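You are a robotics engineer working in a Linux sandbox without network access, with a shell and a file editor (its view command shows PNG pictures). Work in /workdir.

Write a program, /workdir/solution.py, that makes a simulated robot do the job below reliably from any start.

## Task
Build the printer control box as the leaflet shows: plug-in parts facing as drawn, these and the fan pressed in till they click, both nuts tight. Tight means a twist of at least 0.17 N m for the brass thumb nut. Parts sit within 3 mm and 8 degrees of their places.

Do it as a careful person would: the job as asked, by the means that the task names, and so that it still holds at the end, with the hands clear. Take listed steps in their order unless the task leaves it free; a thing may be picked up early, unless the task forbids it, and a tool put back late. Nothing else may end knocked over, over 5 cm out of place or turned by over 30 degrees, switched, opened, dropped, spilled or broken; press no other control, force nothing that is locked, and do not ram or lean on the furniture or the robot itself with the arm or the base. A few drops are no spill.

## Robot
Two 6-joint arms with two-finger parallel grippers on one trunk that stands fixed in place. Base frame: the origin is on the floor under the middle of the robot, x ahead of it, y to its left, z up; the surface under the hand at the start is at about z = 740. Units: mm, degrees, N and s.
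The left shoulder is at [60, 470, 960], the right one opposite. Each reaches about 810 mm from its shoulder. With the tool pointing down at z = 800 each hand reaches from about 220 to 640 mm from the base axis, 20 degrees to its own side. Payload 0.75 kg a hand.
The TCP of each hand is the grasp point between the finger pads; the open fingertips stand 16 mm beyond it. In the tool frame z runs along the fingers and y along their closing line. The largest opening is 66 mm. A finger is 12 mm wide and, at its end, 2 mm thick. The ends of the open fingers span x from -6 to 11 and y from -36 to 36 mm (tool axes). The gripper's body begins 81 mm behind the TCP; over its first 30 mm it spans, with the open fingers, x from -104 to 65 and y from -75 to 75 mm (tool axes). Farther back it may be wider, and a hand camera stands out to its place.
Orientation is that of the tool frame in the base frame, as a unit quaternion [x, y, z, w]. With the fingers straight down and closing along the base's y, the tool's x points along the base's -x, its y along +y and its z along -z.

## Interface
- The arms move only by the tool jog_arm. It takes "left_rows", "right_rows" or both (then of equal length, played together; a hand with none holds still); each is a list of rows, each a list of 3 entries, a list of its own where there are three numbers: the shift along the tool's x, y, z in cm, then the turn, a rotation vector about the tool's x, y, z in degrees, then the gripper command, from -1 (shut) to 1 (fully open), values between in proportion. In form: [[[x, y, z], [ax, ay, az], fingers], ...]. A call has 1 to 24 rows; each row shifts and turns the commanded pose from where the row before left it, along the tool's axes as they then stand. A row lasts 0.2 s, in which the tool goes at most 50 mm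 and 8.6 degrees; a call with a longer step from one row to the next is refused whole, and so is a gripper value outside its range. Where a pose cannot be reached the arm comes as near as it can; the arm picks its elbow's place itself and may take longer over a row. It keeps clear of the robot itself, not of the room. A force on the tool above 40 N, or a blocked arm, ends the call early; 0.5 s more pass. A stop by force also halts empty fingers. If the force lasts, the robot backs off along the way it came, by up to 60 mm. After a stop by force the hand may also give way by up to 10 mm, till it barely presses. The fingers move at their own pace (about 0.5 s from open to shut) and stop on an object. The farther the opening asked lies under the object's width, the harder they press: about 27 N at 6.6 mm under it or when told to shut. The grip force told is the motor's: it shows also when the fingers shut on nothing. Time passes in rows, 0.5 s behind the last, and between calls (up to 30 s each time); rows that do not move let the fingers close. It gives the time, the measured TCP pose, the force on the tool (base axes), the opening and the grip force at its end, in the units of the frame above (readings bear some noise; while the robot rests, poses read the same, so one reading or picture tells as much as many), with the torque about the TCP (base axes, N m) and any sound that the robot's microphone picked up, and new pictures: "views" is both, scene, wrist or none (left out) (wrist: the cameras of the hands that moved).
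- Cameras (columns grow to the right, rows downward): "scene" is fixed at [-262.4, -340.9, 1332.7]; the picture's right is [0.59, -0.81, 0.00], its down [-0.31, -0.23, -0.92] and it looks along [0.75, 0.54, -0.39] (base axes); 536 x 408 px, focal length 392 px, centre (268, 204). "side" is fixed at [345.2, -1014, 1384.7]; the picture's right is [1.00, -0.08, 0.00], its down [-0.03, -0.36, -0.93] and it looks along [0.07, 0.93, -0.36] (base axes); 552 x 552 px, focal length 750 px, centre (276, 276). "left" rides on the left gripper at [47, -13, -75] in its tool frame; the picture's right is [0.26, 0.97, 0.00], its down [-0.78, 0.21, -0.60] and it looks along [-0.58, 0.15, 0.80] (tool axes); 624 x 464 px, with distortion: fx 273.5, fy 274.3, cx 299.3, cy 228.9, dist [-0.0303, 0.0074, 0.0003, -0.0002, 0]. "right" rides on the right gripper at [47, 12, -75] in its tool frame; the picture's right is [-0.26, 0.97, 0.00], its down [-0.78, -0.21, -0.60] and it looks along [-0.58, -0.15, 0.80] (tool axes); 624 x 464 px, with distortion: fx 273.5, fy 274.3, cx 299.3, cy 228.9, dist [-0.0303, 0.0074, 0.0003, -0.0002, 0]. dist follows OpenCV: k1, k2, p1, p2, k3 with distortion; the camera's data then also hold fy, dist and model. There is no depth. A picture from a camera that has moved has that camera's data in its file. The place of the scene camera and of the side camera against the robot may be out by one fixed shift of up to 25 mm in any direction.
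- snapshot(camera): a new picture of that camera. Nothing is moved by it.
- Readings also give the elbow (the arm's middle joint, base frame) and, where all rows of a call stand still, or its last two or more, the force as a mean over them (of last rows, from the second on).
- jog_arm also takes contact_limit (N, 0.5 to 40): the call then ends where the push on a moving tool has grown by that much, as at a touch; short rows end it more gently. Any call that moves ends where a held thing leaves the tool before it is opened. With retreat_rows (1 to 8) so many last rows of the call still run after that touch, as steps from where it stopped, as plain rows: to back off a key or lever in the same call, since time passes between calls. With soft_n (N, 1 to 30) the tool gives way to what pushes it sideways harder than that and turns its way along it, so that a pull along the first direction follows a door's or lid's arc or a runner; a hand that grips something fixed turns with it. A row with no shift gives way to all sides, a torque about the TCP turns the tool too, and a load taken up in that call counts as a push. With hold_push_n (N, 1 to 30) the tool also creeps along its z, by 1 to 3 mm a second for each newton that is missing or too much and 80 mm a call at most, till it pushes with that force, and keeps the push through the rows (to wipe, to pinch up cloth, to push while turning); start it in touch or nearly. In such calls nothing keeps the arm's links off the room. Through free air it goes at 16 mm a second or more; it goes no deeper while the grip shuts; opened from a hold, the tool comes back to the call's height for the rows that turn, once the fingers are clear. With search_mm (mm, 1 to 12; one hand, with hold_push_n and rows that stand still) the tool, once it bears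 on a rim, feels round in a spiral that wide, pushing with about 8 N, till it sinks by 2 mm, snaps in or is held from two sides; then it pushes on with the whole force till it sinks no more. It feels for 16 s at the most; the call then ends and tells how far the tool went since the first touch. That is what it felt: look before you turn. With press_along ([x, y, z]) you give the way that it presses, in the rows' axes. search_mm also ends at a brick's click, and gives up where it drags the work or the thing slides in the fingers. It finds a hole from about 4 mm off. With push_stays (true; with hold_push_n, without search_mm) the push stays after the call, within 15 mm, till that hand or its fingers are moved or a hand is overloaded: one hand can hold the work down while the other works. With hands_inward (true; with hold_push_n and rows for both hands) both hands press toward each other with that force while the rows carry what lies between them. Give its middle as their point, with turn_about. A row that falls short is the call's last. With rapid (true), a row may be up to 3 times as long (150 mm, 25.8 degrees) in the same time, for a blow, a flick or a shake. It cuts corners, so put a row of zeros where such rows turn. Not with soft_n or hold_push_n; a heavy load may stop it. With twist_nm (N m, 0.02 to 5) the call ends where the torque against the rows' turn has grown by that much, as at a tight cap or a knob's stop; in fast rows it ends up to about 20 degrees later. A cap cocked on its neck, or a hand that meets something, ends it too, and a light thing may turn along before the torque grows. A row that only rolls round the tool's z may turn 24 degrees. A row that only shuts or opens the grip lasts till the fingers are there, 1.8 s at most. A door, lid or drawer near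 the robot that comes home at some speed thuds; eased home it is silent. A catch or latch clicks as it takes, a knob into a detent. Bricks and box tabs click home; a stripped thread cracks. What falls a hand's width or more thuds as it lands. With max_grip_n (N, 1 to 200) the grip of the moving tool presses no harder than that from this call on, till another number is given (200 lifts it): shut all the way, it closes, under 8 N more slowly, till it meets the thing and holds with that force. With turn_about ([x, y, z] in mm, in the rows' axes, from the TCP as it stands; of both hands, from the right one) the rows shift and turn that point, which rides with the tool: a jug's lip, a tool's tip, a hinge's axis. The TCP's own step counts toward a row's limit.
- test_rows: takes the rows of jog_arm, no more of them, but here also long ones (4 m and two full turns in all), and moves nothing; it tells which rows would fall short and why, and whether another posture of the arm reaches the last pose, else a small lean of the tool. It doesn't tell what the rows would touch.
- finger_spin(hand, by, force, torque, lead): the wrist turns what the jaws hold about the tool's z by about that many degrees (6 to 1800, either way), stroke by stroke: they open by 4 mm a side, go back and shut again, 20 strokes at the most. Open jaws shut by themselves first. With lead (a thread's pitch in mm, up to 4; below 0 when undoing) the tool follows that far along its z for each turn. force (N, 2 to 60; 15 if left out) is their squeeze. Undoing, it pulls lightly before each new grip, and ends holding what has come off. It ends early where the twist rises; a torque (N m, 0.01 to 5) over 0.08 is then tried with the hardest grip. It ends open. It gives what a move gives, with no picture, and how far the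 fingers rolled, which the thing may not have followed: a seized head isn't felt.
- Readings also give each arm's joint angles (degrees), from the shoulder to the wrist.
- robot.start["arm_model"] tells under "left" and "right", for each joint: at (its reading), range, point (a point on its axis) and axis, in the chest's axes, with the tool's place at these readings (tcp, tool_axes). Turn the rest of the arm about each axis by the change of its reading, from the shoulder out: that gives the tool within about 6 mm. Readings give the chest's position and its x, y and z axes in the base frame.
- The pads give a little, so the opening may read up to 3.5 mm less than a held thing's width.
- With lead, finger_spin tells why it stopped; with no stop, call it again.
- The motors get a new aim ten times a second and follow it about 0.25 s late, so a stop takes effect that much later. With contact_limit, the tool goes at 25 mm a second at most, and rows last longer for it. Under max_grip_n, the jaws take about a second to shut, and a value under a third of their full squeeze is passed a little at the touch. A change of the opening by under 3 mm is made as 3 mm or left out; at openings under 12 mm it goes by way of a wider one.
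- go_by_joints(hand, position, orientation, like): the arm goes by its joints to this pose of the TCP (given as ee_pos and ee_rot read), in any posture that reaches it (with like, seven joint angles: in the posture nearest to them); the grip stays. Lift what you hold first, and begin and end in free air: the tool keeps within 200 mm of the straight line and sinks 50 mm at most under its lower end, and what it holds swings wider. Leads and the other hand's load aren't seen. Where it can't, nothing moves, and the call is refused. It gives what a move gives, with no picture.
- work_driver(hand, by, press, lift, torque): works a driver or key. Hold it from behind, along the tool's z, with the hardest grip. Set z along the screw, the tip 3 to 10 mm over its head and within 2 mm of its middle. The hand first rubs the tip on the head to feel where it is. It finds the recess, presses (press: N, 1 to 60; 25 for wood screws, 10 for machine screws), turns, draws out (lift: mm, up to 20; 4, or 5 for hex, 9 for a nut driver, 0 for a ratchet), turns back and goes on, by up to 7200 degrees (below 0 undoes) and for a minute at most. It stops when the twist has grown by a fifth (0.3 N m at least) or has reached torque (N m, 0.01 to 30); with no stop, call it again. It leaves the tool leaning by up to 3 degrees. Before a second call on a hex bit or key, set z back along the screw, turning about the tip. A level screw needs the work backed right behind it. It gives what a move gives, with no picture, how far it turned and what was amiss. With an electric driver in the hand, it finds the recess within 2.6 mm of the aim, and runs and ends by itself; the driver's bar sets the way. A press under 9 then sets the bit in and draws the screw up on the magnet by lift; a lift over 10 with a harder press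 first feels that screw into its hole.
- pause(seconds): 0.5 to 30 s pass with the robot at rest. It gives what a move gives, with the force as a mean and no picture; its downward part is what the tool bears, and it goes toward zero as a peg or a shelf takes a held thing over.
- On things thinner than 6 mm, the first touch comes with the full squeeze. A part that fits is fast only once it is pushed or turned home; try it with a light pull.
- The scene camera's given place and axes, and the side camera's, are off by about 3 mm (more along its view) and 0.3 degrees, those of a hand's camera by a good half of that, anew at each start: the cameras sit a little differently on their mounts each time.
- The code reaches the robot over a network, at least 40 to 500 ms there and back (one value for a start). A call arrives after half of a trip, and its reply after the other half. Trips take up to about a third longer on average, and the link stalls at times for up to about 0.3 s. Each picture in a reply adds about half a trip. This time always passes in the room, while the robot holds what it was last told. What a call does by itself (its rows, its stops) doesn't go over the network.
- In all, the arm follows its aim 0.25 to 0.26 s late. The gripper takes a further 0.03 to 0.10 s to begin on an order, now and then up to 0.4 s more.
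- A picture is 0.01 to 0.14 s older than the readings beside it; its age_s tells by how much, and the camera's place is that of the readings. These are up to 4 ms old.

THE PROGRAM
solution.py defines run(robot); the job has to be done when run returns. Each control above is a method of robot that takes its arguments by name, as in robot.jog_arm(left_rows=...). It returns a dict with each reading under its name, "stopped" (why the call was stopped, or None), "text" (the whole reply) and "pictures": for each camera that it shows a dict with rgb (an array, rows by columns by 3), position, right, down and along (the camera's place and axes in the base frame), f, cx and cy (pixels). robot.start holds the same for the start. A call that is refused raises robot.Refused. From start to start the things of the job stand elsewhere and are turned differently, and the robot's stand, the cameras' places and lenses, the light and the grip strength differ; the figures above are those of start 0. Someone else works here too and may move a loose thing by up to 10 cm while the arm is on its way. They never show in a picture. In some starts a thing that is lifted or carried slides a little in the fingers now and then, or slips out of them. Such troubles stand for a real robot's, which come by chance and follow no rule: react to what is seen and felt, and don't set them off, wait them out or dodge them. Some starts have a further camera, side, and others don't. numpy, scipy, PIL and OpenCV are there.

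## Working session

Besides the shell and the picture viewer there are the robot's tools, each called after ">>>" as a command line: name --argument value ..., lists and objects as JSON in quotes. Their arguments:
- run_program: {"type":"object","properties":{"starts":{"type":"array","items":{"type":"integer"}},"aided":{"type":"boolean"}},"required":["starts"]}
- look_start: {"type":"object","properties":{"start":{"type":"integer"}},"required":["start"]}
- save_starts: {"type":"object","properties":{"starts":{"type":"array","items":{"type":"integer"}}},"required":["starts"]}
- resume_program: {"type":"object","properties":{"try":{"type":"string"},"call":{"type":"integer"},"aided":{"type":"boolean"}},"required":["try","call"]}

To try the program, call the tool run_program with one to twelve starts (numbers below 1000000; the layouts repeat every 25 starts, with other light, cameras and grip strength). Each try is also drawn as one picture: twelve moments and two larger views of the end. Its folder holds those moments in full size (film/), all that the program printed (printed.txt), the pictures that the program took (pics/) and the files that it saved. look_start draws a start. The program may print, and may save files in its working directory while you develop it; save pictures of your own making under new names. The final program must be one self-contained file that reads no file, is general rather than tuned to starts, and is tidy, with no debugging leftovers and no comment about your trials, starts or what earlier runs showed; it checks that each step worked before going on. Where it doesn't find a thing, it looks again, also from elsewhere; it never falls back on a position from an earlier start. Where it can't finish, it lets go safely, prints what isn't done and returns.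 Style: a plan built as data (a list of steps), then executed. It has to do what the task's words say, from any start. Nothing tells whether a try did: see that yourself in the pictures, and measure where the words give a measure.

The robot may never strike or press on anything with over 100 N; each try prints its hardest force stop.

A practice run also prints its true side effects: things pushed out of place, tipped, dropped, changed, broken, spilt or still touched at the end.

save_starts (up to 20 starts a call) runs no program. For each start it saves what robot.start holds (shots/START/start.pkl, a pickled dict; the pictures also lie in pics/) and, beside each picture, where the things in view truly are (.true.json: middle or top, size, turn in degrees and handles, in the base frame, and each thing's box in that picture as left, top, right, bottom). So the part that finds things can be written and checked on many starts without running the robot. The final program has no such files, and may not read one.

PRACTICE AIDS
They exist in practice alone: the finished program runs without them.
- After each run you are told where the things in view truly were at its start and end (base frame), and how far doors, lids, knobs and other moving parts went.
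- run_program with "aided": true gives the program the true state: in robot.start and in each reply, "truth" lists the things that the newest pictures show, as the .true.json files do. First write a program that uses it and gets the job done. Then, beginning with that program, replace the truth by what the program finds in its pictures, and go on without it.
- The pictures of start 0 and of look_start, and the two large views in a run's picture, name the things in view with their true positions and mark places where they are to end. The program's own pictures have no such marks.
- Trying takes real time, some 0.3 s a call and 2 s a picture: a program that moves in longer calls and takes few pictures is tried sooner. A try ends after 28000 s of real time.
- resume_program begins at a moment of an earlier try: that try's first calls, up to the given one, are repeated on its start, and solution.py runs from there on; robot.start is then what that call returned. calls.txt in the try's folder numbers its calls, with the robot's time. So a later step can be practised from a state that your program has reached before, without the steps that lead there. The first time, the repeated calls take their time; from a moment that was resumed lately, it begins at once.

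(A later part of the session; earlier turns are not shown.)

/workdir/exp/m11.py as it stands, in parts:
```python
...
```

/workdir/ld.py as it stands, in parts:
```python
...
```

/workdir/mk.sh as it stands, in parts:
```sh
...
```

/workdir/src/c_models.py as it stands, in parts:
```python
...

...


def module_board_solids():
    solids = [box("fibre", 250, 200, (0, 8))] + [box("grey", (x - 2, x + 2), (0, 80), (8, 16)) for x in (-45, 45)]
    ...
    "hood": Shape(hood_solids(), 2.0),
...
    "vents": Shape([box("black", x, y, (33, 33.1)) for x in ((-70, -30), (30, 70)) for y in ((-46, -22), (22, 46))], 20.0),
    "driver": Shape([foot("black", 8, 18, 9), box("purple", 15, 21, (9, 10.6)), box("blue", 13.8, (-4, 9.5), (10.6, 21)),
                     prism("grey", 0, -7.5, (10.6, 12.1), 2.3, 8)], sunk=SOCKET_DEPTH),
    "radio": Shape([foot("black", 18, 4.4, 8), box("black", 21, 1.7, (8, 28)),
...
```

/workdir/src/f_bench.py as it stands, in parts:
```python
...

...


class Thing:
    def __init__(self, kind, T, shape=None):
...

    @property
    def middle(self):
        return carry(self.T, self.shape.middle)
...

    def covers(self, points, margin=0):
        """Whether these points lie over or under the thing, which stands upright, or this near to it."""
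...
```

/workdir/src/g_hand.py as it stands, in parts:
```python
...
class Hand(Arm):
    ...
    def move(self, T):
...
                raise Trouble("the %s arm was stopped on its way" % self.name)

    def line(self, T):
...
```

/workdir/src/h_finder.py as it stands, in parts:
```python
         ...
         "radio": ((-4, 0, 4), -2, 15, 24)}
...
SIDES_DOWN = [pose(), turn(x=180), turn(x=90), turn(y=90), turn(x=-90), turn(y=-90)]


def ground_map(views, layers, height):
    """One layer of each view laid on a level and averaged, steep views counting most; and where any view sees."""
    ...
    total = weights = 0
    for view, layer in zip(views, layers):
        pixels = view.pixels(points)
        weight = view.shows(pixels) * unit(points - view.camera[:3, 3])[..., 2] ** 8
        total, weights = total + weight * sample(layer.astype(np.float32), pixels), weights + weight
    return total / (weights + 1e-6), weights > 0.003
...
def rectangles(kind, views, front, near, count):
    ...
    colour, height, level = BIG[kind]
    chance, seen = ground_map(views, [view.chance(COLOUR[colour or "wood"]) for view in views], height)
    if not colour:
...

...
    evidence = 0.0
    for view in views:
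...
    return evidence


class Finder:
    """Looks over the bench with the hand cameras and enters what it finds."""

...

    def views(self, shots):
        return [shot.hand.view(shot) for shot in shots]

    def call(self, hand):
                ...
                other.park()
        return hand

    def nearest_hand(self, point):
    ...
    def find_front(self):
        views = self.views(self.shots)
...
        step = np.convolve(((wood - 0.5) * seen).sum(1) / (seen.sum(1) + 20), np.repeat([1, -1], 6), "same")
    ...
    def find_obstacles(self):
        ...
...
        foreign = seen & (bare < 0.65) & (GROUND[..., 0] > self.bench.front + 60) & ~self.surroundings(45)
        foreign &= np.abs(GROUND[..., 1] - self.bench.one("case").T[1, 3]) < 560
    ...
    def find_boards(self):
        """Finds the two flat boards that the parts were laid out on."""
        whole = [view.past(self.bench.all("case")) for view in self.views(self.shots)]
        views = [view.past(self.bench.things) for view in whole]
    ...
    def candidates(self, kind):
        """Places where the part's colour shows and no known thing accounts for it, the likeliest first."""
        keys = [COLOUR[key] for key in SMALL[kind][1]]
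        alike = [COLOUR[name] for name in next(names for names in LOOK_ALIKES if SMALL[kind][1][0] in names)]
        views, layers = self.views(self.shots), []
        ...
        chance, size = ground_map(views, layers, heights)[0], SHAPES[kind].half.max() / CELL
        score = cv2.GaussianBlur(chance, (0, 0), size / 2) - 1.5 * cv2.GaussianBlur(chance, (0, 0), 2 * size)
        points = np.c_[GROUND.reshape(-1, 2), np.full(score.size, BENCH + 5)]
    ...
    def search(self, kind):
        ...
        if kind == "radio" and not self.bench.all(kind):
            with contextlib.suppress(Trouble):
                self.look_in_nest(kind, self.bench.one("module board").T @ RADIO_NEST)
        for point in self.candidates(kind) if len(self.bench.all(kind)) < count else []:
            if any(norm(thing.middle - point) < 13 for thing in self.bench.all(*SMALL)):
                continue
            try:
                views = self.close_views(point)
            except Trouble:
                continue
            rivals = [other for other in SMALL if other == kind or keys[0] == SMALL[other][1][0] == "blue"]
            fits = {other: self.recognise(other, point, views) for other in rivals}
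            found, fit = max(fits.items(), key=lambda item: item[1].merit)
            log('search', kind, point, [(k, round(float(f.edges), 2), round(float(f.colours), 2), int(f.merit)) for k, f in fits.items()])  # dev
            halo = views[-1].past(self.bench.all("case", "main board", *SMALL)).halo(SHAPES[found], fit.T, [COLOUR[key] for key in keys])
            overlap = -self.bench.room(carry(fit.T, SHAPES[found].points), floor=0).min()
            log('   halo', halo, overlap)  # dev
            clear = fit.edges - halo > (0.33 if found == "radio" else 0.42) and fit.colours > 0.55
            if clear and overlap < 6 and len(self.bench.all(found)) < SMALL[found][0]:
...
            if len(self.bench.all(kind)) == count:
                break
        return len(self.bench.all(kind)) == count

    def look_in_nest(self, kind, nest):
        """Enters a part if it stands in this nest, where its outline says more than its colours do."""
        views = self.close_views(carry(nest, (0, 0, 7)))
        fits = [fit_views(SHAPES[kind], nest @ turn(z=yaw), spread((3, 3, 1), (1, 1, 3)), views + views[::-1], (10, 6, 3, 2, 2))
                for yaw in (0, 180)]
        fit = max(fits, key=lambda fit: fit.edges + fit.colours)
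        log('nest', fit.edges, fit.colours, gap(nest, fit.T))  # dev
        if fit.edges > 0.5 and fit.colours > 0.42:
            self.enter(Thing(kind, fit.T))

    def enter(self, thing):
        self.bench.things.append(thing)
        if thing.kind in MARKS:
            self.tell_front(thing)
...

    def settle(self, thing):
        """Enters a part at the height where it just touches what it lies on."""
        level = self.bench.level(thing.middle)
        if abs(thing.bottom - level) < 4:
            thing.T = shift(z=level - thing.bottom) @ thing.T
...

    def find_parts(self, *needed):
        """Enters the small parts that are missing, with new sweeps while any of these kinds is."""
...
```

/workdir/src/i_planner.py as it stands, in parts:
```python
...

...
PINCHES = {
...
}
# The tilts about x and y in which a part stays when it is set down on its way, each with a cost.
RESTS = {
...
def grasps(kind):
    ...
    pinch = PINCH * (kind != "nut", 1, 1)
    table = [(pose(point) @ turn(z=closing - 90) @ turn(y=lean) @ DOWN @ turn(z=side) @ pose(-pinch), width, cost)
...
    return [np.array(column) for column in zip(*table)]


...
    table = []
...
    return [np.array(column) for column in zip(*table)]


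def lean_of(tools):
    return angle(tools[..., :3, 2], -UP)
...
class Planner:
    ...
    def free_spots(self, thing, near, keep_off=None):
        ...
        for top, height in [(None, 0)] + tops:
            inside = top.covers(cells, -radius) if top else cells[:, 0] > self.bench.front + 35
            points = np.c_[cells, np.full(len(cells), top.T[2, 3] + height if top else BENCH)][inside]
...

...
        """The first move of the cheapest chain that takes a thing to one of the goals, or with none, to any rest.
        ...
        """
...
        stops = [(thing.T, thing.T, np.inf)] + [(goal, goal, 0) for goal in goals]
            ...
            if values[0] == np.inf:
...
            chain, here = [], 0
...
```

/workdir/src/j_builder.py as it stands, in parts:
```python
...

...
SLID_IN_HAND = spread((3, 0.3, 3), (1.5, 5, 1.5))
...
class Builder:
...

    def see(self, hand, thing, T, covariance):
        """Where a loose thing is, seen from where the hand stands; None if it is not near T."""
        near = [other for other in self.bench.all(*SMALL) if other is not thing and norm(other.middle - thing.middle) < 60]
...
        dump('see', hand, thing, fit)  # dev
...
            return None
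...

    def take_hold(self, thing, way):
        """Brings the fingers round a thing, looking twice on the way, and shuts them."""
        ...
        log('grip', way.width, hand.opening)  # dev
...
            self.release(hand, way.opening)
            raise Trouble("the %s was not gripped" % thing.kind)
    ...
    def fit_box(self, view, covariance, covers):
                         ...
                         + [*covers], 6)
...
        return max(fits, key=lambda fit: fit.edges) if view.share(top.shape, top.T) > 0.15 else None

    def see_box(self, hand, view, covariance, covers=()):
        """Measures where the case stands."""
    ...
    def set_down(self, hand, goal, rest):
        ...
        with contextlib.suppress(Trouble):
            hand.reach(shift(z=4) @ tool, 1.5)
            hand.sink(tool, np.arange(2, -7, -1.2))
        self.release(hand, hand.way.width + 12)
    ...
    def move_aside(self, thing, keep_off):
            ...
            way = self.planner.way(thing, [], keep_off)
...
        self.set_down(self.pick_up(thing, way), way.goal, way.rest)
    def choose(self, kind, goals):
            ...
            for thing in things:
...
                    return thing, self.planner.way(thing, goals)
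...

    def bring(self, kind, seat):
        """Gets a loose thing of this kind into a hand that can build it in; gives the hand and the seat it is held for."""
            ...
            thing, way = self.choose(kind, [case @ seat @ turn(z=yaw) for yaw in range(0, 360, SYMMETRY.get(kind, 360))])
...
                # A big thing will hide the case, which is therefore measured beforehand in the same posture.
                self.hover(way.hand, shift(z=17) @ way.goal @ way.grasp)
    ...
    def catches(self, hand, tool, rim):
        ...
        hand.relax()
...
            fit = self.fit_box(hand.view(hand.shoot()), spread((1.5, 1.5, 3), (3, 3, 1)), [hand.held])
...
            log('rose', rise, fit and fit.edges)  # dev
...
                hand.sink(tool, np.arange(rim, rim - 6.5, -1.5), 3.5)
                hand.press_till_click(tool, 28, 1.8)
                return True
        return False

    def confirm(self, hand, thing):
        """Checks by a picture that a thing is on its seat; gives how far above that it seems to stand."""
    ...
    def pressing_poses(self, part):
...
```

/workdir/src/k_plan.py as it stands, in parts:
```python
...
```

```bash
cd /workdir && cp -r src /tmp/src_021 && python3 - <<'EOF'
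exec(open('/workdir/sub.py').read())
# models
sub('c','''box("blue", 13.3, (-4, 9.5), (10.6, 21)),
                     prism("grey", 0, -7.4, (10.6, 11.2), 1.9, 8)]''','''box("blue", 13.8, (-4, 9.5), (10.6, 21)),
                     prism("grey", 0, -7.5, (10.6, 12.1), 2.3, 8)]''')
sub('c','''def module_board_solids():''','''def slot_solids():
    return [box("black", (side * x - 1.2, side * x + 1.2), y, (33, 33.05))
            for side in (-1, 1) for x in range(32, 63, 6) for y in ((-45, -23), (23, 45))]


def module_board_solids():''')
sub('c','''    "vents": Shape(''','''    "slotted hood": Shape(hood_solids() + slot_solids(), 2.0),
    "vents": Shape(''')
# hand
sub('g','''        if not self.follow(self.route(T)):
            raise Trouble("the %s arm was stopped on its way" % self.name)
''','''        while not self.follow(self.route(T)):
            if self.held or "left the tool" not in self.reply["stopped"]:
                raise Trouble("the %s arm was stopped on its way" % self.name)
''')
# finder
sub('h','''class Finder:
''','''def neck_evidence(T, views):
    """Above zero where the pictures show a nut's neck at the end where T has it, below where at the other."""
    evidence = 0.0
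    for view in views:
        facing = -T[:3, 2] @ unit(view.camera[:3, 3] - T[:3, 3])
        near, far = (view.fit(SHAPES["nut"], one, spread(1.5, 3), (4, 3, 2, 2)).edges
                     for one in (T, T @ NUT_OVER)[::1 if facing > 0 else -1])
        evidence += facing * (near - (1 - 0.22 * abs(facing)) * far)
    return evidence


class Finder:
''')
sub('h','''SIDES_DOWN = ''','''NUT_OVER = shift(z=18) @ turn(x=180)
SIDES_DOWN = ''')
sub('h','''                self.enter(Thing(found, fit.T))
''','''                over = found == "nut" and neck_evidence(fit.T, views) < 0
                self.enter(Thing(found, fit.T @ NUT_OVER if over else fit.T))
''')
sub('h','''        """Enters a part with its front the right way, at the height where it just touches what it lies on."""
        self.bench.things.append(thing)
        if thing.kind in MARKS:
            self.tell_front(thing)
''','''        self.bench.things.append(thing)
        if thing.kind in MARKS:
            self.tell_front(thing)
        self.settle(thing)

    def settle(self, thing):
        """Enters a part at the height where it just touches what it lies on."""
''')
# planner
between('i','# Where each thing can be pinched','# The tilts about x and y','''# Where a thing can be pinched: heading of the closing line, point between the fingers, width, cost and widest lean.
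Pinch = namedtuple("Pinch", "closing point width cost lean", defaults=(0, 180))
FUSE_PINCHES = [Pinch(90, (0, 0, 14), 19), Pinch(0, (0, 0, 14), 5, 0.5)]
PINCHES = {
    "case": [Pinch(90, (0, -56, 10), 3)],
    "main board": [Pinch(90, (0, 0, 10), 14), Pinch(0, (0, 0, 10), 26, 0.3)],
    "hood": [Pinch(0, (0, 0, 39), 46.6), Pinch(90, (0, 0, 39), 46.6)],
    "driver": [Pinch(90, (0, 2.75, 18.2), 13.5, 0, 15), Pinch(0, (0, 2.75, 18.2), 13.8, 0.2, 15),
               Pinch(90, (0, 0, 11.8), 21, 1), Pinch(0, (0, 1, 11.8), 15, 1.3)],
    "radio": [Pinch(0, (0, 0, 17), 21), Pinch(90, (0, 0, 28), 1.7, 2)],
    "red fuse": FUSE_PINCHES,
    "blue fuse": FUSE_PINCHES,
    "green plug": [Pinch(90, (0, 0, 14.5), 12), Pinch(0, (0, 0, 14.5), 21)],
    "orange plug": [Pinch(90, (0, 0, 14.5), 12), Pinch(0, (0, 0, 14.5), 12)],
    "nut": [Pinch(closing, (0, 0, 8), 23.6) for closing in range(15, 180, 30)],
    "fan": [Pinch(0, (0, 0, 16), 40), Pinch(90, (0, 0, 16), 40)],
}
''')
between('i','''    table = [(pose(point) @ turn(z=closing - 90)''','def lean_of','''    table = [(pose(point) @ turn(z=closing - 90) @ turn(y=lean) @ DOWN @ turn(z=side) @ pose(-pinch), width, cost)
             for closing, point, width, cost, widest in PINCHES[kind]
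             for lean in range(-widest, widest + 1, 5) for side in (0, 180)]
    return [np.array(column) for column in zip(*table)]


def rough_grasps(thing):
    """The same for grips from above across any two sides or corners, in which the thing may turn as they shut."""
    table = []
    for yaw in range(0, 360, 10):
        axes = inverse(thing.T) @ turn(z=yaw)
        corners = carry(inverse(axes), thing.shape.corners)
        middle, width = (corners.min(0) + corners.max(0)) / 2, np.ptp(corners[:, 1])
        table += [(axes @ pose(middle) @ shift(along) @ turn(y=lean) @ DOWN @ pose(-PINCH), width, (width + abs(along)) / 2)
                  for along in (-4, 0, 4) for lean in (-25, 0, 25)]
    return [np.array(column) for column in zip(*table)]


''')
sub('i','def way(self, thing, goals, keep_off=None):','def way(self, thing, goals, keep_off=None, rough=False):')
sub('i','tools, widths, own_costs = grasps(thing.kind)','tools, widths, own_costs = rough_grasps(thing) if rough else grasps(thing.kind)')
# builder
sub('j','IN_HAND = spread((1.2, 0.3, 1.2), (1.5, 3, 1.5))','IN_HAND = spread((1.2, 0.3, 0.4), (1.5, 3, 1.5))')
between('j','    def see(self, hand, thing','    def take_hold','''    def see(self, hand, thing, T, covariance):
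        """Where a loose thing is, seen from where the hand stands; None if it is not near T."""
        near = [other for other in self.bench.all(*SMALL) if other is not thing and norm(other.middle - thing.middle) < 60]
        view = hand.view(hand.shoot()).past(near, 1)
        fit = view.fit_closely(thing.shape, T, covariance, (14, 9, 5, 3, 2, 2))
        seen = Thing(thing.kind, fit.T)
        miss = np.r_[seen.middle - carry(T, thing.shape.middle), gap(T, fit.T)[3:]]
        log('see', thing.kind, fit.edges, fit.colours, miss, self.bench.level(seen.middle) - seen.bottom)  # dev
        dump('see', hand, thing, fit)  # dev
        if thing.kind == "nut":
            miss[3:] = angle(T[:3, 2], fit.T[:3, 2]), 180 * (neck_evidence(fit.T, [view]) < -0.08), 0
        if not shown(fit) or norm(miss[:3]) > 10 or norm(miss[3:]) > 14:
            return None
        # How far away a small part is shows as much in the level that it lies on as in its size.
        drop, sight = self.bench.level(seen.middle) - seen.bottom, seen.middle - view.camera[:3, 3]
        resting = thing.kind in SMALL and thing.seat is None and -3 < drop < 6
        return pose(resting * drop / 2 * sight / sight[2]) @ fit.T

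''')
sub('j','''        if not way.width - 4.5 < hand.opening < way.width + 2:
''','''        if not (way.width - 4.5 if way.rest is None else way.width / 2 - 1) < hand.opening < way.width + 2:
''')
between('j','''        fits = [view.fit(top.shape, top.T, covariance, reaches) for''','    def see_box','''        shape = SHAPES["slotted hood"] if top.kind == "hood" else top.shape
        coarse = view.fit(top.shape, top.T, covariance, (14, 9, 5, 3)).T
        fits = [view.fit(shape, top.T, covariance, reaches, start) for reaches, start in (
            ((3, 2, 2), coarse), ((9, 5, 3, 2, 2), None), ((2, 2, 2), None))]
        return max(fits, key=lambda fit: fit.edges) if view.share(top.shape, top.T) > 0.15 else None

''')
sub('j','''        if hand.askew:
            raise Trouble("the %s lay askew in the fingers" % thing.kind)
        return hand
''','''        return hand
''')
between('j','''        hand.reach(shift(z=4) @ tool, 1.5)
        hand.sink(tool, np.arange(2''','    def bring','''        with contextlib.suppress(Trouble):
            hand.reach(shift(z=4) @ tool, 1.5)
            hand.sink(tool, np.arange(2, -7, -1.2))
        self.release(hand, hand.way.width + 12)
        T = self.see(hand, thing, rest, spread(3, 5))
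        thing.T = rest if T is None else T
        self.finder.settle(thing)
        if T is None:
            self.finder.find_again(thing)

    def move_aside(self, thing, keep_off):
        try:
            way = self.planner.way(thing, [], keep_off)
        except Trouble:
            way = self.planner.way(thing, [], keep_off, rough=True)
        self.set_down(self.pick_up(thing, way), way.goal, way.rest)

    def choose(self, kind, goals):
        """A loose thing of this kind and its way to the goals; a part that is hemmed in is freed first."""
        for _ in range(3):
            if not self.bench.loose(kind):
                self.finder.find_parts(kind)
            things = sorted(self.bench.loose(kind), key=lambda thing: (
                angle(thing.T[:3, 2], UP) + 100 * len(thing.tried) + norm(gap(thing.T, goals[0])[:3]) / 10))
            if not things:
                raise Trouble("no %s was found" % kind)
            for thing in things:
                with contextlib.suppress(Trouble):
                    return thing, self.planner.way(thing, goals)
            if not any(self.make_room(thing) for thing in things):
                self.finder.find_again(things[0])
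        raise Trouble("no hand could get a grip on the %s" % kind)

    def make_room(self, thing):
        """Moves a part to a free spot, or else the nearest part beside it; tells whether either could be."""
        for part in sorted(self.bench.loose(*SMALL), key=lambda part: norm(part.middle - thing.middle)):
            if norm(part.middle - thing.middle) < 55:
                with contextlib.suppress(NoWay):
                    self.move_aside(part, obstacle(thing.middle + box("black", 60, 60, 60)[1]))
                    return True
        return False

''')
sub('j','''        except Trouble:
            way = self.planner.way(thing, [], keep_off, rough=True)''','''        except NoWay:
            way = self.planner.way(thing, [], keep_off, rough=True)''')
sub('j','''                with contextlib.suppress(Trouble):
                    return thing, self.planner.way(thing, goals)''','''                with contextlib.suppress(NoWay):
                    return thing, self.planner.way(thing, goals)''')
sub('i','raise Trouble("no hand can get a grip on the %s" % thing.kind)','raise NoWay("no hand could get a grip on the %s" % thing.kind)')
sub('f','''class Thing:''','''class NoWay(Trouble):
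    """No grasp takes a thing where it is to go."""


class Thing:''')
sub('j','''            if kind == "hood":
                # The hood will hide the case, which''','''            if kind in BIG:
                # A big thing will hide the case, which''')
between('j','''        hand.step(shift(z=4.5) @ hand.tool)
        fit = self.fit_box''','    def confirm','''        for lift in (4.5, 3):
            hand.step(shift(z=lift) @ hand.tool)
            fit = self.fit_box(hand.view(hand.shoot()), spread((1.5, 1.5, 3), (3, 3, 1)), [hand.held])
            rise = carry(fit.T @ inverse(self.box_top.T), hand.held.T[:3, 3])[2] - hand.held.T[2, 3] if fit else 0
            log('rose', rise, fit and fit.edges)  # dev
            if rise > 1.5:
                hand.sink(tool, np.arange(rim, rim - 6.5, -1.5), 3.5)
                hand.press_till_click(tool, 28, 1.8)
                return True
        return False

''')
sub('j','PINCHES[part.kind][0][0]','PINCHES[part.kind][0].closing')
sub('k','ATTEMPTS = 5','ATTEMPTS = 8')
EOF
cat sub.py; ./mk.sh; export OMP_NUM_THREADS=1; cat > exp/m22.py <<'EOF'
exec(open('/workdir/ld.py').read())
LOG=sys.stdout
for spec in sys.argv[1:]:
    run,tag,kind=spec.split(':')
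    f=state(run,tag); P=Planner(f.bench,f.hands); t=f.bench.loose(kind)[0]; t0=time.time()
    for rough in (False,True):
        try: w=P.way(t,[],obstacle(t.middle+box("black",60,60,60)[1]),rough); print(rough,w.opening,w.width,time.time()-t0)
        except Trouble as e: print(rough,e)
EOF
python3 exp/m22.py "021_start0:9:blue fuse" "021_start4:8:red fuse" "021_start4:10:green plug" "021_start0:12:blue fuse" "021_start4:12:red fuse" "021_start4:12:green plug"
```

```text
def sub(f,a,b):
    import glob
    f=glob.glob(f'/workdir/src/{f}_*.py')[0] if len(f)==1 else f
    s=open(f).read(); assert s.count(a)==1,(f,a[:60],s.count(a)); open(f,'w').write(s.replace(a,b))
def between(f,a,b,new):
    import glob
    p=glob.glob(f'/workdir/src/{f}_*.py')[0]; s=open(p).read(); i=s.index(a); j=s.index(b,i); open(p,'w').write(s[:i]+new+s[j:])
False no hand could get a grip on the blue fuse
#0 way blue fuse 91 14.46 [('left', 21, 0, 1, [259, 195, 742], 90)] 94
True 32.88297331234361 21.88297331234361 1.8111999034881592
False no hand could get a grip on the red fuse
#0 way red fuse 90 12.49 [('left', 19, 0, 2, [296, 251, 742], 90)] 31
True 30.623848634948388 19.623848634948388 1.7957663536071777
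False no hand could get a grip on the green plug
#0 way green plug 91 14.62 [('right', 22, 0, 25, [310, -37, 746], 90)] 6
True 33.32717622857942 22.327176228579418 1.008584976196289
False no hand could get a grip on the blue fuse
#0 way blue fuse 88 13.97 [('left', 20, 0, 2, [295, 516, 742], 90)] 57
True 31.283105301382477 20.283105301382477 1.2049102783203125
False no hand could get a grip on the red fuse
#0 way red fuse 87 12.54 [('left', 19, 0, 2, [283, 255, 742], 90)] 35
True 30.726225733012797 19.726225733012797 1.8919541835784912
False no hand could get a grip on the green plug
#0 way green plug 92 14.61 [('right', 22, 0, 24, [310, -37, 746], 90)] 7
True 33.261127345947585 22.261127345947585 1.0148241519927979
```

```bash
cd /workdir && python3 - <<'EOF'
exec(open('/workdir/sub.py').read())
s=open('src/f_bench.py').read()
s+='''
    def rise_to_rest(self, thing):
        """How far a thing has to be raised for it just to touch the flat top that it seems to lie on."""
        lowest = min(carry(thing.T, thing.shape.corners), key=lambda corner: corner[2])
        return min(self.level(np.array([lowest, thing.middle])) - lowest[2], key=abs)
'''
open('src/f_bench.py','w').write(s)
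between('f','''    @property
    def bottom''','    def covers','')
between('h','''        level = self.bench.level(thing.middle)
        if abs(thing.bottom''','    def find_parts','''        rise = self.bench.rise_to_rest(thing)
        thing.T = shift(z=rise * (-4 < rise < 7)) @ thing.T

''')
sub('j',"self.bench.level(seen.middle) - seen.bottom)  # dev","self.bench.rise_to_rest(seen))  # dev")
between('j','''        drop, sight = self.bench.level''','    def take_hold','''        rise, sight = self.bench.rise_to_rest(seen), seen.middle - view.camera[:3, 3]
        resting = thing.kind in SMALL and thing.seat is None and -3 < rise < 6
        return pose(resting * rise / 2 * sight / sight[2]) @ fit.T

''')
sub('i','self.bench.front + 35','self.bench.front + 60')
EOF
grep -n "bottom" src/*.py; ./mk.sh; export OMP_NUM_THREADS=1; /usr/bin/time -v python3 exp/m11.py 021_start11 021_start9 2>&1 | grep -E "front|Maximum res|Error|line"; python3 - <<'EOF'
import resource
exec(open('/workdir/ld.py').read()); print(resource.getrusage(0).ru_maxrss//1024,'MB after load')
EOF
```

```text
bash: line 474: /usr/bin/time: No such file or directory
190 MB after load
```

```bash
cd /workdir && export OMP_NUM_THREADS=1; python3 - <<'EOF'
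exec(open('/workdir/sub.py').read())
sub('h','def ground_map(views, layers, height):','def ground_map(views, layer, height):')
sub('h','    for view, layer in zip(views, layers):','    for view in views:')
sub('h','sample(layer.astype(np.float32), pixels)','sample(layer(view).astype(np.float32), pixels)')
sub('h','[view.chance(COLOUR[colour or "wood"]) for view in views]','lambda view: view.chance(COLOUR[colour or "wood"])')
sub('h','''    def views(self, shots):
        return [shot.hand.view(shot) for shot in shots]
''','''    def views(self):
        return (shot.hand.view(shot) for shot in self.shots)
''')
sub('h','''        views = self.views(self.shots)
        wood, seen = ground_map(views, [view.chance(COLOUR["wood"]) for view in views], 0)''','''        wood, seen = ground_map(self.views(), lambda view: view.chance(COLOUR["wood"]), 0)''')
sub('h','''        views = self.views(self.shots)
        for kind in ("main''','''        views = list(self.views())
        for kind in ("main''')
sub('h','''        views = self.views(self.shots)
        bare, seen = ground_map(views, [view.chance(COLOUR["wood"]) + view.chance(COLOUR["fibre"]) for view in views], 0)''','''        bare, seen = ground_map(self.views(), lambda view: view.chance(COLOUR["wood"]) + view.chance(COLOUR["fibre"]), 0)''')
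sub('h','for view in self.views(self.shots)]','for view in self.views()]')
between('h','''        keys = [COLOUR[key] for key in SMALL[kind][1]]
        alike''','''        score = cv2.GaussianBlur(chance''','''        def unaccounted(view):
            known = view.backdrop(self.bench.things + self.vents())[1]
            return view.chance(*keys) * ~widen(np.isin(known, keys), 4) * np.where(widen(np.isin(known, alike), 4), 0.4, 1)

        keys = [COLOUR[key] for key in SMALL[kind][1]]
        alike = [COLOUR[name] for name in next(names for names in LOOK_ALIKES if SMALL[kind][1][0] in names)]
        heights = np.maximum(self.bench.level(GROUND) - BENCH, 6) + 7
        chance, size = ground_map(self.views(), unaccounted, heights)[0], SHAPES[kind].half.max() / CELL
''')
EOF
sed -n 163,172p exp/vt.py; V=1 python3 exp/m11.py 021_start11 | cut -c1-140 | grep -v halo | sed -n '3,9p;$p'; grep "search driver" runs/021_start11/log.txt | head -6 | cut -c1-140
```

```text
def check(f,s):
    out=[]
    for t in TRUTH0[s%25]:
        if t['name'] in KIND:
            L=f.bench.all(KIND[t['name']])
            if not L: out.append(KIND[t['name']]+' MISSING'); continue
            m=min(L,key=lambda m:norm(m.middle-t['centre']))
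            out.append(f"{m.kind[:6]} {','.join(str(int(round(v))) for v in m.middle-t['centre'])} y{wrap(heading(m.T[:3,0])-t['yaw']):.0f} t{angle(m.T[:3,2],UP)-t['tilt']:.0f}")
    print(s,'front',f.bench.front,' | '.join(out))
PAL=np.array([[200,170,120],[120,80,40],[0,0,0],[220,220,220],[0,80,255],[160,0,200],[255,0,0],[0,255,0],[0,100,0],[255,130,0],[255,255,0]],np.uint8)
#0 search driver [468. 420. 755.] [('driver', 0.72, 0.86, 788), ('blue fuse', 0.44, 0.78, 367)]
#0 search driver [488. 268. 755.] [('driver', 0.76, 0.91, 1010), ('blue fuse', 0.47, 0.73, 232)]
#0 search driver [416. 344. 753.] [('driver', 0.63, 0.85, 941), ('blue fuse', 0.45, 0.67, 219)]
#0 search driver [548. 424. 755.] [('driver', 0.36, 0.65, 227), ('blue fuse', 0.81, 0.86, 580)]
#0 search red fuse [440. 272. 755.] [('red fuse', 0.87, 0.89, 535)]
#0 search fan [452. -204. 755.] [('fan', 0.78, 0.96, 5049)]
#0 search nut [464. -260. 755.] [('nut', 0.87, 0.83, 1331)]
461 MB peak ['VmRSS:\t  229352 kB\n', 'RssAnon:\t  177284 kB\n']
#120 search driver [468. 420. 755.] [('driver', 0.7, 0.86, 765), ('blue fuse', 0.42, 0.76, 376)]
#126 search driver [488. 268. 755.] [('driver', 0.77, 0.91, 1015), ('blue fuse', 0.33, 0.72, 220)]
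#129 search driver [416. 344. 753.] [('driver', 0.71, 0.86, 954), ('blue fuse', 0.4, 0.7, 226)]
#132 search driver [432. 308. 755.] [('driver', 0.73, 0.88, 1030), ('blue fuse', 0.34, 0.77, 244)]
#589 search driver [476. 420. 755.] [('driver', 0.64, 0.89, 731), ('blue fuse', 0.39, 0.7, 269)]
```

```bash
cd /workdir && ./mk.sh && free -m | head -2 && rm -rf runs/021_start{3,5,6,7,8,10}
```

```text
               total        used        free      shared  buff/cache   available
Mem:            3984         352        3512          13         355        3632
```

>>> run_program --starts '[3,5,6,7,8,10,25,27,29,36]' --aided true

```text
start 3: the program ran to its end; ended at 3115 s after 1942 calls; force stops 0; side effects: none; picture: runs/022_start3/film.png
truly, at the start (base frame, mm): main board middle [574.0, 355.0, 767.0], turned 91.0 degrees; case hood middle [564.0, -195.0, 769.0], turned -90.0 degrees; motor driver middle [413.0, 379.0, 750.0], turned 158.0 degrees; motor driver middle [496.0, 360.0, 756.0], turned 167.0 degrees; motor driver middle [497.0, 181.0, 751.0], turned 161.0 degrees; motor driver middle [581.0, 252.0, 756.0], turned -21.0 degrees; red blade fuse middle [516.0, 257.0, 751.0], turned -48.0 degrees; blue blade fuse middle [484.0, 396.0, 751.0], turned 172.0 degrees; green terminal plug middle [430.0, -74.0, 754.0], turned 15.0 degrees; orange terminal plug middle [484.0, -144.0, 754.0], turned 150.0 degrees; radio module middle [467.0, 213.0, 762.0], turned -90.0 degrees; case fan middle [418.0, -291.0, 755.0], turned 94.0 degrees; brass thumb nut middle [596.0, -61.0, 749.0], turned -87.0 degrees; brass thumb nut middle [429.0, -141.0, 755.0], turned -142.0 degrees; hood board middle [528.0, -195.0, 747.0], turned -90.0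 degrees; module board middle [528.0, 315.0, 748.0], turned -90.0 degrees
truly, at the end (base frame, mm): main board middle [548.0, 53.0, 763.0], turned -89.0 degrees; case hood middle [548.0, 54.0, 778.0], turned -89.0 degrees; motor driver middle [581.0, 12.0, 765.0], turned -89.0 degrees; motor driver middle [580.0, 40.0, 765.0], turned -89.0 degrees; motor driver middle [579.0, 96.0, 765.0], turned -89.0 degrees; motor driver middle [580.0, 68.0, 765.0], turned -89.0 degrees; red blade fuse middle [515.0, 101.0, 764.0], turned -89.0 degrees; blue blade fuse middle [516.0, 77.0, 764.0], turned 90.0 degrees; green terminal plug middle [514.0, 45.0, 765.0], turned -90.0 degrees; orange terminal plug middle [515.0, 11.0, 765.0], turned -89.0 degrees; radio module middle [547.0, 98.0, 768.0], turned -89.0 degrees; case fan middle [548.0, 54.0, 799.0], turned 1.0 degrees; brass thumb nut middle [549.0, -30.0, 796.0], turned -25.0 degrees; brass thumb nut middle [546.0, 136.0, 796.0], turned 94.0 degrees; module board middle [527.0, 315.0, 748.0], turned -89.0 degrees; hood board middle [527.0, -196.0, 747.0], turned -90.0 degrees
The control box is built.

start 5: the program ran to its end; ended at 2419 s after 1762 calls; force stops 0; side effects: none; picture: runs/022_start5/film.png
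truly, at the start (base frame, mm): main board middle [598.0, 312.0, 767.0], turned -84.0 degrees; case hood middle [564.0, -195.0, 769.0], turned -90.0 degrees; motor driver middle [413.0, 317.0, 749.0], turned -121.0 degrees; motor driver middle [558.0, 418.0, 756.0], turned -44.0 degrees; motor driver middle [422.0, 177.0, 748.0], turned -89.0 degrees; motor driver middle [430.0, 419.0, 756.0], turned 37.0 degrees; red blade fuse middle [502.0, 411.0, 751.0], turned -62.0 degrees; blue blade fuse middle [449.0, 292.0, 751.0], turned 15.0 degrees; green terminal plug middle [432.0, -94.0, 754.0], turned 147.0 degrees; orange terminal plug middle [475.0, -71.0, 754.0], turned 91.0 degrees; radio module middle [467.0, 213.0, 762.0], turned -90.0 degrees; case fan middle [422.0, -155.0, 756.0], turned -97.0 degrees; brass thumb nut middle [421.0, -237.0, 751.0], turned -81.0 degrees; brass thumb nut middle [462.0, -299.0, 755.0], turned -90.0 degrees; module board middle [528.0, 315.0, 748.0], turned -90.0 degrees; control case middle [558.0, 60.0, 769.0], turned -90.0 degrees
truly, at the end (base frame, mm): main board middle [552.0, 54.0, 763.0], turned -91.0 degrees; case hood middle [552.0, 54.0, 778.0], turned -92.0 degrees; motor driver middle [583.0, 11.0, 765.0], turned -93.0 degrees; motor driver middle [584.0, 39.0, 765.0], turned -92.0 degrees; motor driver middle [585.0, 67.0, 765.0], turned -93.0 degrees; green terminal plug middle [518.0, 47.0, 765.0], turned -91.0 degrees; case fan middle [552.0, 54.0, 799.0], turned 178.0 degrees; brass thumb nut middle [550.0, -28.0, 796.0], turned 154.0 degrees; brass thumb nut middle [554.0, 138.0, 796.0], turned -12.0 degrees; module board middle [529.0, 312.0, 748.0], turned -89.0 degrees; hood board middle [528.0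, -195.0, 747.0], turned -90.0 degrees
The control box is built.

start 6: the program ran to its end; ended at 2899 s after 1934 calls; force stops 0; side effects: none; picture: runs/022_start6/film.png
truly, at the start (base frame, mm): main board middle [589.0, 350.0, 767.0], turned -97.0 degrees; case hood middle [564.0, -145.0, 769.0], turned -90.0 degrees; motor driver middle [550.0, 241.0, 751.0], turned -96.0 degrees; motor driver middle [448.0, 342.0, 756.0], turned -177.0 degrees; motor driver middle [451.0, 253.0, 756.0], turned -124.0 degrees; motor driver middle [496.0, 459.0, 756.0], turned -11.0 degrees; red blade fuse middle [509.0, 316.0, 751.0], turned 12.0 degrees; blue blade fuse middle [504.0, 369.0, 751.0], turned 2.0 degrees; green terminal plug middle [438.0, -9.0, 746.0], turned 0.0 degrees; orange terminal plug middle [433.0, -53.0, 754.0], turned -144.0 degrees; radio module middle [481.0, 271.0, 762.0], turned -87.0 degrees; case fan middle [462.0, -148.0, 758.0], turned -90.0 degrees; brass thumb nut middle [415.0, -211.0, 752.0], turned -86.0 degrees; brass thumb nut middle [462.0, -249.0, 755.0], turned -90.0 degrees; module board middle [537.0, 375.0, 748.0], turned -87.0 degrees; control case middle [558.0, 110.0, 769.0], turned -90.0 degrees
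truly, at the end (base frame, mm): main board middle [553.0, 105.0, 763.0], turned -88.0 degrees; case hood middle [553.0, 105.0, 778.0], turned -89.0 degrees; motor driver middle [585.0, 92.0, 765.0], turned -88.0 degrees; motor driver middle [584.0, 120.0, 765.0], turned -88.0 degrees; motor driver middle [583.0, 148.0, 765.0], turned -89.0 degrees; motor driver middle [586.0, 64.0, 765.0], turned -88.0 degrees; red blade fuse middle [519.0, 152.0, 764.0], turned -88.0 degrees; blue blade fuse middle [520.0, 128.0, 765.0], turned -89.0 degrees; green terminal plug middle [519.0, 96.0, 765.0], turned -90.0 degrees; orange terminal plug middle [520.0, 62.0, 765.0], turned -88.0 degrees; case fan middle [553.0, 105.0, 799.0], turned 1.0 degrees; brass thumb nut middle [555.0, 22.0, 796.0], turned 64.0 degrees; brass thumb nut middle [550.0, 188.0, 796.0], turned -13.0 degrees; module board middle [538.0, 376.0, 748.0], turned -88.0 degrees; hood board middle [528.0, -145.0, 747.0], turned -90.0 degrees
The control box is built.

start 7: the program ran to its end; ended at 2804 s after 1590 calls; force stops 0; side effects: none; picture: runs/022_start7/film.png
truly, at the start (base frame, mm): main board middle [523.0, 305.0, 767.0], turned -92.0 degrees; case hood middle [535.0, -189.0, 769.0], turned -87.0 degrees; motor driver middle [427.0, 408.0, 758.0], turned -92.0 degrees; motor driver middle [387.0, 300.0, 756.0], turned -160.0 degrees; motor driver middle [373.0, 343.0, 749.0], turned 175.0 degrees; motor driver middle [450.0, 359.0, 756.0], turned -4.0 degrees; red blade fuse middle [467.0, 217.0, 751.0], turned 73.0 degrees; blue blade fuse middle [390.0, 225.0, 751.0], turned 71.0 degrees; green terminal plug middle [419.0, -70.0, 754.0], turned 166.0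 degrees; orange terminal plug middle [372.0, -86.0, 746.0], turned 91.0 degrees; radio module middle [418.0, 208.0, 762.0], turned -92.0 degrees; case fan middle [390.0, -194.0, 756.0], turned 59.0 degrees; brass thumb nut middle [436.0, -252.0, 755.0], turned -87.0 degrees; brass thumb nut middle [438.0, -298.0, 755.0], turned -87.0 degrees; module board middle [483.0, 307.0, 748.0], turned -92.0 degrees; hood board middle [499.0, -191.0, 747.0], turned -87.0 degrees
truly, at the end (base frame, mm): main board middle [500.0, 52.0, 763.0], turned -90.0 degrees; case hood middle [500.0, 53.0, 778.0], turned -90.0 degrees; motor driver middle [532.0, 94.0, 765.0], turned -91.0 degrees; motor driver middle [532.0, 10.0, 765.0], turned -92.0 degrees; red blade fuse middle [468.0, 100.0, 764.0], turned -91.0 degrees; green terminal plug middle [466.0, 44.0, 765.0], turned -91.0 degrees; orange terminal plug middle [466.0, 10.0, 765.0], turned -89.0 degrees; radio module middle [500.0, 97.0, 768.0], turned -90.0 degrees; case fan middle [500.0, 53.0, 799.0], turned 0.0 degrees; brass thumb nut middle [500.0, 135.0, 796.0], turned 101.0 degrees; brass thumb nut middle [499.0, -31.0, 796.0], turned 154.0 degrees; module board middle [482.0, 307.0, 748.0], turned -92.0 degrees; hood board middle [499.0, -191.0, 747.0], turned -87.0 degrees
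The control box is built.

start 8: the program ran to its end; ended at 2329 s after 1700 calls; force stops 0; side effects: none; picture: runs/022_start8/film.png
truly, at the start (base frame, mm): main board middle [539.0, 322.0, 767.0], turned -95.0 degrees; case hood middle [537.0, -198.0, 769.0], turned -91.0 degrees; motor driver middle [407.0, 355.0, 756.0], turned 60.0 degrees; motor driver middle [456.0, 335.0, 756.0], turned -5.0 degrees; motor driver middle [453.0, 182.0, 748.0], turned 55.0 degrees; motor driver middle [409.0, 406.0, 756.0], turned -113.0 degrees; red blade fuse middle [475.0, 403.0, 751.0], turned -30.0 degrees; blue blade fuse middle [397.0, 313.0, 751.0], turned 175.0 degrees; green terminal plug middle [451.0, -128.0, 754.0], turned -58.0 degrees; orange terminal plug middle [446.0, -295.0, 754.0], turned 43.0 degrees; radio module middle [431.0, 229.0, 762.0], turned -95.0 degrees; case fan middle [408.0, -204.0, 758.0], turned 2.0 degrees; brass thumb nut middle [408.0, -263.0, 755.0], turned 57.0 degrees; brass thumb nut middle [372.0, -135.0, 747.0], turned -151.0 degrees; module board middle [499.0, 326.0, 748.0], turned -95.0 degrees; control case middle [508.0, 60.0, 769.0], turned -90.0 degrees
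truly, at the end (base frame, mm): main board middle [501.0, 55.0, 763.0], turned -90.0 degrees; case hood middle [501.0, 55.0, 778.0], turned -90.0 degrees; motor driver middle [533.0, 41.0, 765.0], turned -90.0 degrees; motor driver middle [533.0, 97.0, 765.0], turned -89.0 degrees; green terminal plug middle [467.0, 47.0, 765.0], turned -89.0 degrees; orange terminal plug middle [467.0, 13.0, 765.0], turned -90.0 degrees; case fan middle [501.0, 55.0, 799.0], turned 0.0 degrees; brass thumb nut middle [501.0, -28.0, 796.0], turned -70.0 degrees; brass thumb nut middle [501.0, 138.0, 796.0], turned 111.0 degrees; module board middle [502.0, 327.0, 748.0], turned -94.0 degrees; hood board middle [498.0, -198.0, 747.0], turned -91.0 degrees
The control box is built.

start 10: the program ran to its end; ended at 2059 s after 1649 calls; force stops 0; side effects: none; picture: runs/022_start10/film.png
truly, at the start (base frame, mm): main board middle [482.0, 299.0, 767.0], turned -89.0 degrees; case hood middle [492.0, -205.0, 769.0], turned -90.0 degrees; motor driver middle [381.0, 398.0, 758.0], turned -89.0 degrees; motor driver middle [388.0, 250.0, 756.0], turned -49.0 degrees; motor driver middle [482.0, 200.0, 756.0], turned -91.0 degrees; motor driver middle [448.0, 419.0, 756.0], turned -44.0 degrees; red blade fuse middle [351.0, 225.0, 751.0], turned 3.0 degrees; blue blade fuse middle [443.0, 196.0, 751.0], turned 67.0 degrees; green terminal plug middle [413.0, -62.0, 746.0], turned -4.0 degrees; orange terminal plug middle [341.0, -129.0, 746.0], turned 160.0 degrees; radio module middle [382.0, 197.0, 762.0], turned -89.0 degrees; case fan middle [390.0, -207.0, 758.0], turned -90.0 degrees; brass thumb nut middle [390.0, -262.0, 755.0], turned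 -90.0 degrees; brass thumb nut middle [437.0, -327.0, 755.0], turned 32.0 degrees; module board middle [442.0, 299.0, 748.0], turned -89.0 degrees; control case middle [458.0, 60.0, 769.0], turned -90.0 degrees
truly, at the end (base frame, mm): main board middle [349.0, 62.0, 763.0], turned -89.0 degrees; case hood middle [350.0, 62.0, 778.0], turned 91.0 degrees; motor driver middle [381.0, 76.0, 765.0], turned -89.0 degrees; blue blade fuse middle [318.0, 85.0, 764.0], turned -89.0 degrees; green terminal plug middle [316.0, 53.0, 765.0], turned -89.0 degrees; orange terminal plug middle [316.0, 19.0, 765.0], turned -90.0 degrees; radio module middle [348.0, 107.0, 768.0], turned -89.0 degrees; case fan middle [350.0, 62.0, 799.0], turned -90.0 degrees; brass thumb nut middle [348.0, 145.0, 796.0], turned -68.0 degrees; brass thumb nut middle [350.0, -21.0, 796.0], turned -25.0 degrees; control case middle [349.0, 62.0, 769.0], turned -89.0 degrees; module board middle [437.0, 296.0, 748.0], turned -90.0 degrees; hood board middle [456.0, -204.0, 747.0], turned -90.0 degrees; control box leaflet middle [723.0, -56.0, 873.0], turned -84.0 degrees
CRASH

start 25: the program ran to its end; ended at 2469 s after 1687 calls; force stops 0; side effects: none; picture: runs/022_start25/film.png
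truly, at the start (base frame, mm): main board middle [474.0, 407.0, 767.0], turned -100.0 degrees; case hood middle [473.0, -165.0, 769.0], turned -109.0 degrees; motor driver middle [432.0, 511.0, 756.0], turned -63.0 degrees; motor driver middle [377.0, 510.0, 756.0], turned -111.0 degrees; motor driver middle [323.0, 507.0, 750.0], turned -168.0 degrees; motor driver middle [431.0, 299.0, 756.0], turned -3.0 degrees; red blade fuse middle [394.0, 324.0, 751.0], turned -92.0 degrees; blue blade fuse middle [324.0, 449.0, 743.0], turned -165.0 degrees; green terminal plug middle [481.0, 25.0, 754.0], turned 69.0 degrees; orange terminal plug middle [450.0, 2.0, 754.0], turned -110.0 degrees; radio module middle [357.0, 324.0, 762.0], turned -100.0 degrees; case fan middle [362.0, -82.0, 758.0], turned -95.0 degrees; brass thumb nut middle [357.0, -137.0, 755.0], turned -95.0 degrees; brass thumb nut middle [352.0, -183.0, 755.0], turned -95.0 degrees; module board middle [435.0, 414.0, 748.0], turned -100.0 degrees; hood board middle [428.0, -85.0, 747.0], turned -95.0 degrees
truly, at the end (base frame, mm): main board middle [450.0, 156.0, 763.0], turned -91.0 degrees; case hood middle [450.0, 156.0, 778.0], turned -90.0 degrees; green terminal plug middle [416.0, 149.0, 765.0], turned -91.0 degrees; case fan middle [450.0, 156.0, 799.0], turned 0.0 degrees; brass thumb nut middle [450.0, 239.0, 796.0], turned 169.0 degrees; brass thumb nut middle [449.0, 73.0, 796.0], turned 93.0 degrees; module board middle [435.0, 414.0, 748.0], turned -100.0 degrees; control case middle [450.0, 156.0, 769.0], turned -91.0 degrees; hood board middle [426.0, -87.0, 747.0], turned -95.0 degrees
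The control box is built.

start 27: the program ran to its end; ended at 2457 s after 1901 calls; force stops 0; side effects: none; picture: runs/022_start27/film.png
truly, at the start (base frame, mm): main board middle [575.0, 394.0, 766.0], turned -140.0 degrees; case hood middle [588.0, -201.0, 769.0], turned -97.0 degrees; motor driver middle [527.0, 232.0, 756.0], turned 4.0 degrees; motor driver middle [578.0, 235.0, 756.0], turned -123.0 degrees; motor driver middle [437.0, 184.0, 748.0], turned -115.0 degrees; motor driver middle [428.0, 301.0, 756.0], turned 115.0 degrees; red blade fuse middle [584.0, 200.0, 747.0], turned -73.0 degrees; blue blade fuse middle [420.0, 227.0, 751.0], turned -143.0 degrees; green terminal plug middle [421.0, -249.0, 746.0], turned 79.0 degrees; orange terminal plug middle [471.0, -73.0, 754.0], turned -177.0 degrees; radio module middle [456.0, 225.0, 762.0], turned -87.0 degrees; case fan middle [487.0, -191.0, 758.0], turned -97.0 degrees; brass thumb nut middle [480.0, -246.0, 755.0], turned -97.0 degrees; brass thumb nut middle [474.0, -291.0, 755.0], turned -97.0 degrees; module board middle [512.0, 330.0, 748.0], turned -87.0 degrees; control case middle [558.0, 60.0, 769.0], turned -90.0 degrees
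truly, at the end (base frame, mm): main board middle [550.0, 51.0, 763.0], turned -87.0 degrees; case hood middle [549.0, 51.0, 778.0], turned -87.0 degrees; motor driver middle [581.0, 66.0, 765.0], turned -87.0 degrees; motor driver middle [584.0, 10.0, 765.0], turned -87.0 degrees; motor driver middle [580.0, 94.0, 765.0], turned -87.0 degrees; motor driver middle [583.0, 38.0, 765.0], turned -87.0 degrees; blue blade fuse middle [517.0, 73.0, 764.0], turned -88.0 degrees; green terminal plug middle [516.0, 41.0, 765.0], turned -87.0 degrees; orange terminal plug middle [518.0, 7.0, 765.0], turned -87.0 degrees; radio module middle [547.0, 95.0, 768.0], turned -87.0 degrees; case fan middle [549.0, 51.0, 799.0], turned 3.0 degrees; brass thumb nut middle [545.0, 134.0, 796.0], turned 174.0 degrees; brass thumb nut middle [553.0, -32.0, 796.0], turned -7.0 degrees; module board middle [513.0, 330.0, 748.0], turned -87.0 degrees; hood board middle [555.0, -196.0, 747.0], turned -97.0 degrees
The control box is built.

start 29: the program ran to its end; ended at 2235 s after 1664 calls; force stops 1, the hardest at 42 N; side effects: none; picture: runs/022_start29/film.png
truly, at the start (base frame, mm): main board middle [490.0, 388.0, 767.0], turned -81.0 degrees; case hood middle [474.0, -156.0, 769.0], turned -98.0 degrees; motor driver middle [345.0, 436.0, 756.0], turned 127.0 degrees; motor driver middle [365.0, 323.0, 756.0], turned -157.0 degrees; motor driver middle [387.0, 405.0, 758.0], turned -81.0 degrees; motor driver middle [329.0, 373.0, 749.0], turned 168.0 degrees; red blade fuse middle [353.0, 266.0, 743.0], turned -86.0 degrees; blue blade fuse middle [419.0, 350.0, 751.0], turned 108.0 degrees; green terminal plug middle [397.0, -10.0,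 750.0], turned -138.0 degrees; orange terminal plug middle [327.0, -102.0, 746.0], turned 175.0 degrees; radio module middle [407.0, 272.0, 762.0], turned -81.0 degrees; case fan middle [357.0, -152.0, 758.0], turned -104.0 degrees; brass thumb nut middle [365.0, -200.0, 755.0], turned -98.0 degrees; brass thumb nut middle [366.0, -90.0, 755.0], turned -110.0 degrees; module board middle [451.0, 382.0, 748.0], turned -81.0 degrees; control case middle [458.0, 110.0, 769.0], turned -90.0 degrees
truly, at the end (base frame, mm): main board middle [450.0, 105.0, 763.0], turned -89.0 degrees; case hood middle [450.0, 105.0, 778.0], turned -89.0 degrees; motor driver middle [482.0, 91.0, 765.0], turned -89.0 degrees; motor driver middle [481.0, 119.0, 765.0], turned -89.0 degrees; motor driver middle [481.0, 147.0, 765.0], turned -88.0 degrees; motor driver middle [482.0, 63.0, 765.0], turned -89.0 degrees; red blade fuse middle [417.0, 152.0, 764.0], turned -89.0 degrees; blue blade fuse middle [417.0, 128.0, 764.0], turned -90.0 degrees; green terminal plug middle [416.0, 97.0, 765.0], turned -91.0 degrees; orange terminal plug middle [416.0, 62.0, 765.0], turned -89.0 degrees; radio module middle [448.0, 150.0, 768.0], turned -90.0 degrees; case fan middle [450.0, 105.0, 799.0], turned 1.0 degrees; brass thumb nut middle [450.0, 22.0, 796.0], turned -54.0 degrees; brass thumb nut middle [449.0, 188.0, 796.0], turned 140.0 degrees; module board middle [451.0, 382.0, 748.0], turned -81.0 degrees; hood board middle [438.0, -152.0, 747.0], turned -98.0 degrees
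The control box is built.

start 36: the program ran to its end; ended at 2322 s after 1811 calls; force stops 0; side effects: none; picture: runs/022_start36/film.png
truly, at the start (base frame, mm): main board middle [569.0, 319.0, 767.0], turned -89.0 degrees; case hood middle [589.0, -260.0, 769.0], turned 114.0 degrees; motor driver middle [468.0, 416.0, 758.0], turned -89.0 degrees; motor driver middle [421.0, 344.0, 752.0], turned 168.0 degrees; motor driver middle [429.0, 299.0, 756.0], turned 63.0 degrees; motor driver middle [484.0, 260.0, 756.0], turned 58.0 degrees; red blade fuse middle [441.0, 265.0, 751.0], turned 14.0 degrees; blue blade fuse middle [555.0, 418.0, 751.0], turned -37.0 degrees; green terminal plug middle [423.0, -273.0, 750.0], turned 157.0 degrees; orange terminal plug middle [442.0, -72.0, 750.0], turned -14.0 degrees; radio module middle [471.0, 215.0, 762.0], turned -89.0 degrees; case fan middle [455.0, -207.0, 758.0], turned -80.0 degrees; brass thumb nut middle [464.0, -261.0, 755.0], turned -80.0 degrees; brass thumb nut middle [492.0, -92.0, 755.0], turned 180.0 degrees; module board middle [529.0, 318.0, 748.0], turned -89.0 degrees; control case middle [558.0, 60.0, 769.0], turned -90.0 degrees
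truly, at the end (base frame, mm): main board middle [550.0, 55.0, 763.0], turned -88.0 degrees; case hood middle [549.0, 54.0, 778.0], turned -88.0 degrees; motor driver middle [580.0, 98.0, 765.0], turned -88.0 degrees; motor driver middle [583.0, 14.0, 765.0], turned -86.0 degrees; motor driver middle [581.0, 70.0, 765.0], turned -87.0 degrees; motor driver middle [582.0, 42.0, 765.0], turned -88.0 degrees; red blade fuse middle [516.0, 102.0, 764.0], turned -88.0 degrees; blue blade fuse middle [517.0, 78.0, 764.0], turned -89.0 degrees; green terminal plug middle [516.0, 46.0, 765.0], turned -88.0 degrees; orange terminal plug middle [517.0, 12.0, 765.0], turned -88.0 degrees; radio module middle [547.0, 100.0, 768.0], turned -88.0 degrees; case fan middle [549.0, 54.0, 799.0], turned 92.0 degrees; brass thumb nut middle [552.0, -29.0, 796.0], turned 8.0 degrees; brass thumb nut middle [546.0, 137.0, 796.0], turned 66.0 degrees; module board middle [530.0, 318.0, 748.0], turned -89.0 degrees; hood board middle [520.0, -193.0, 747.0], turned -80.0 degrees
The control box is built.
```

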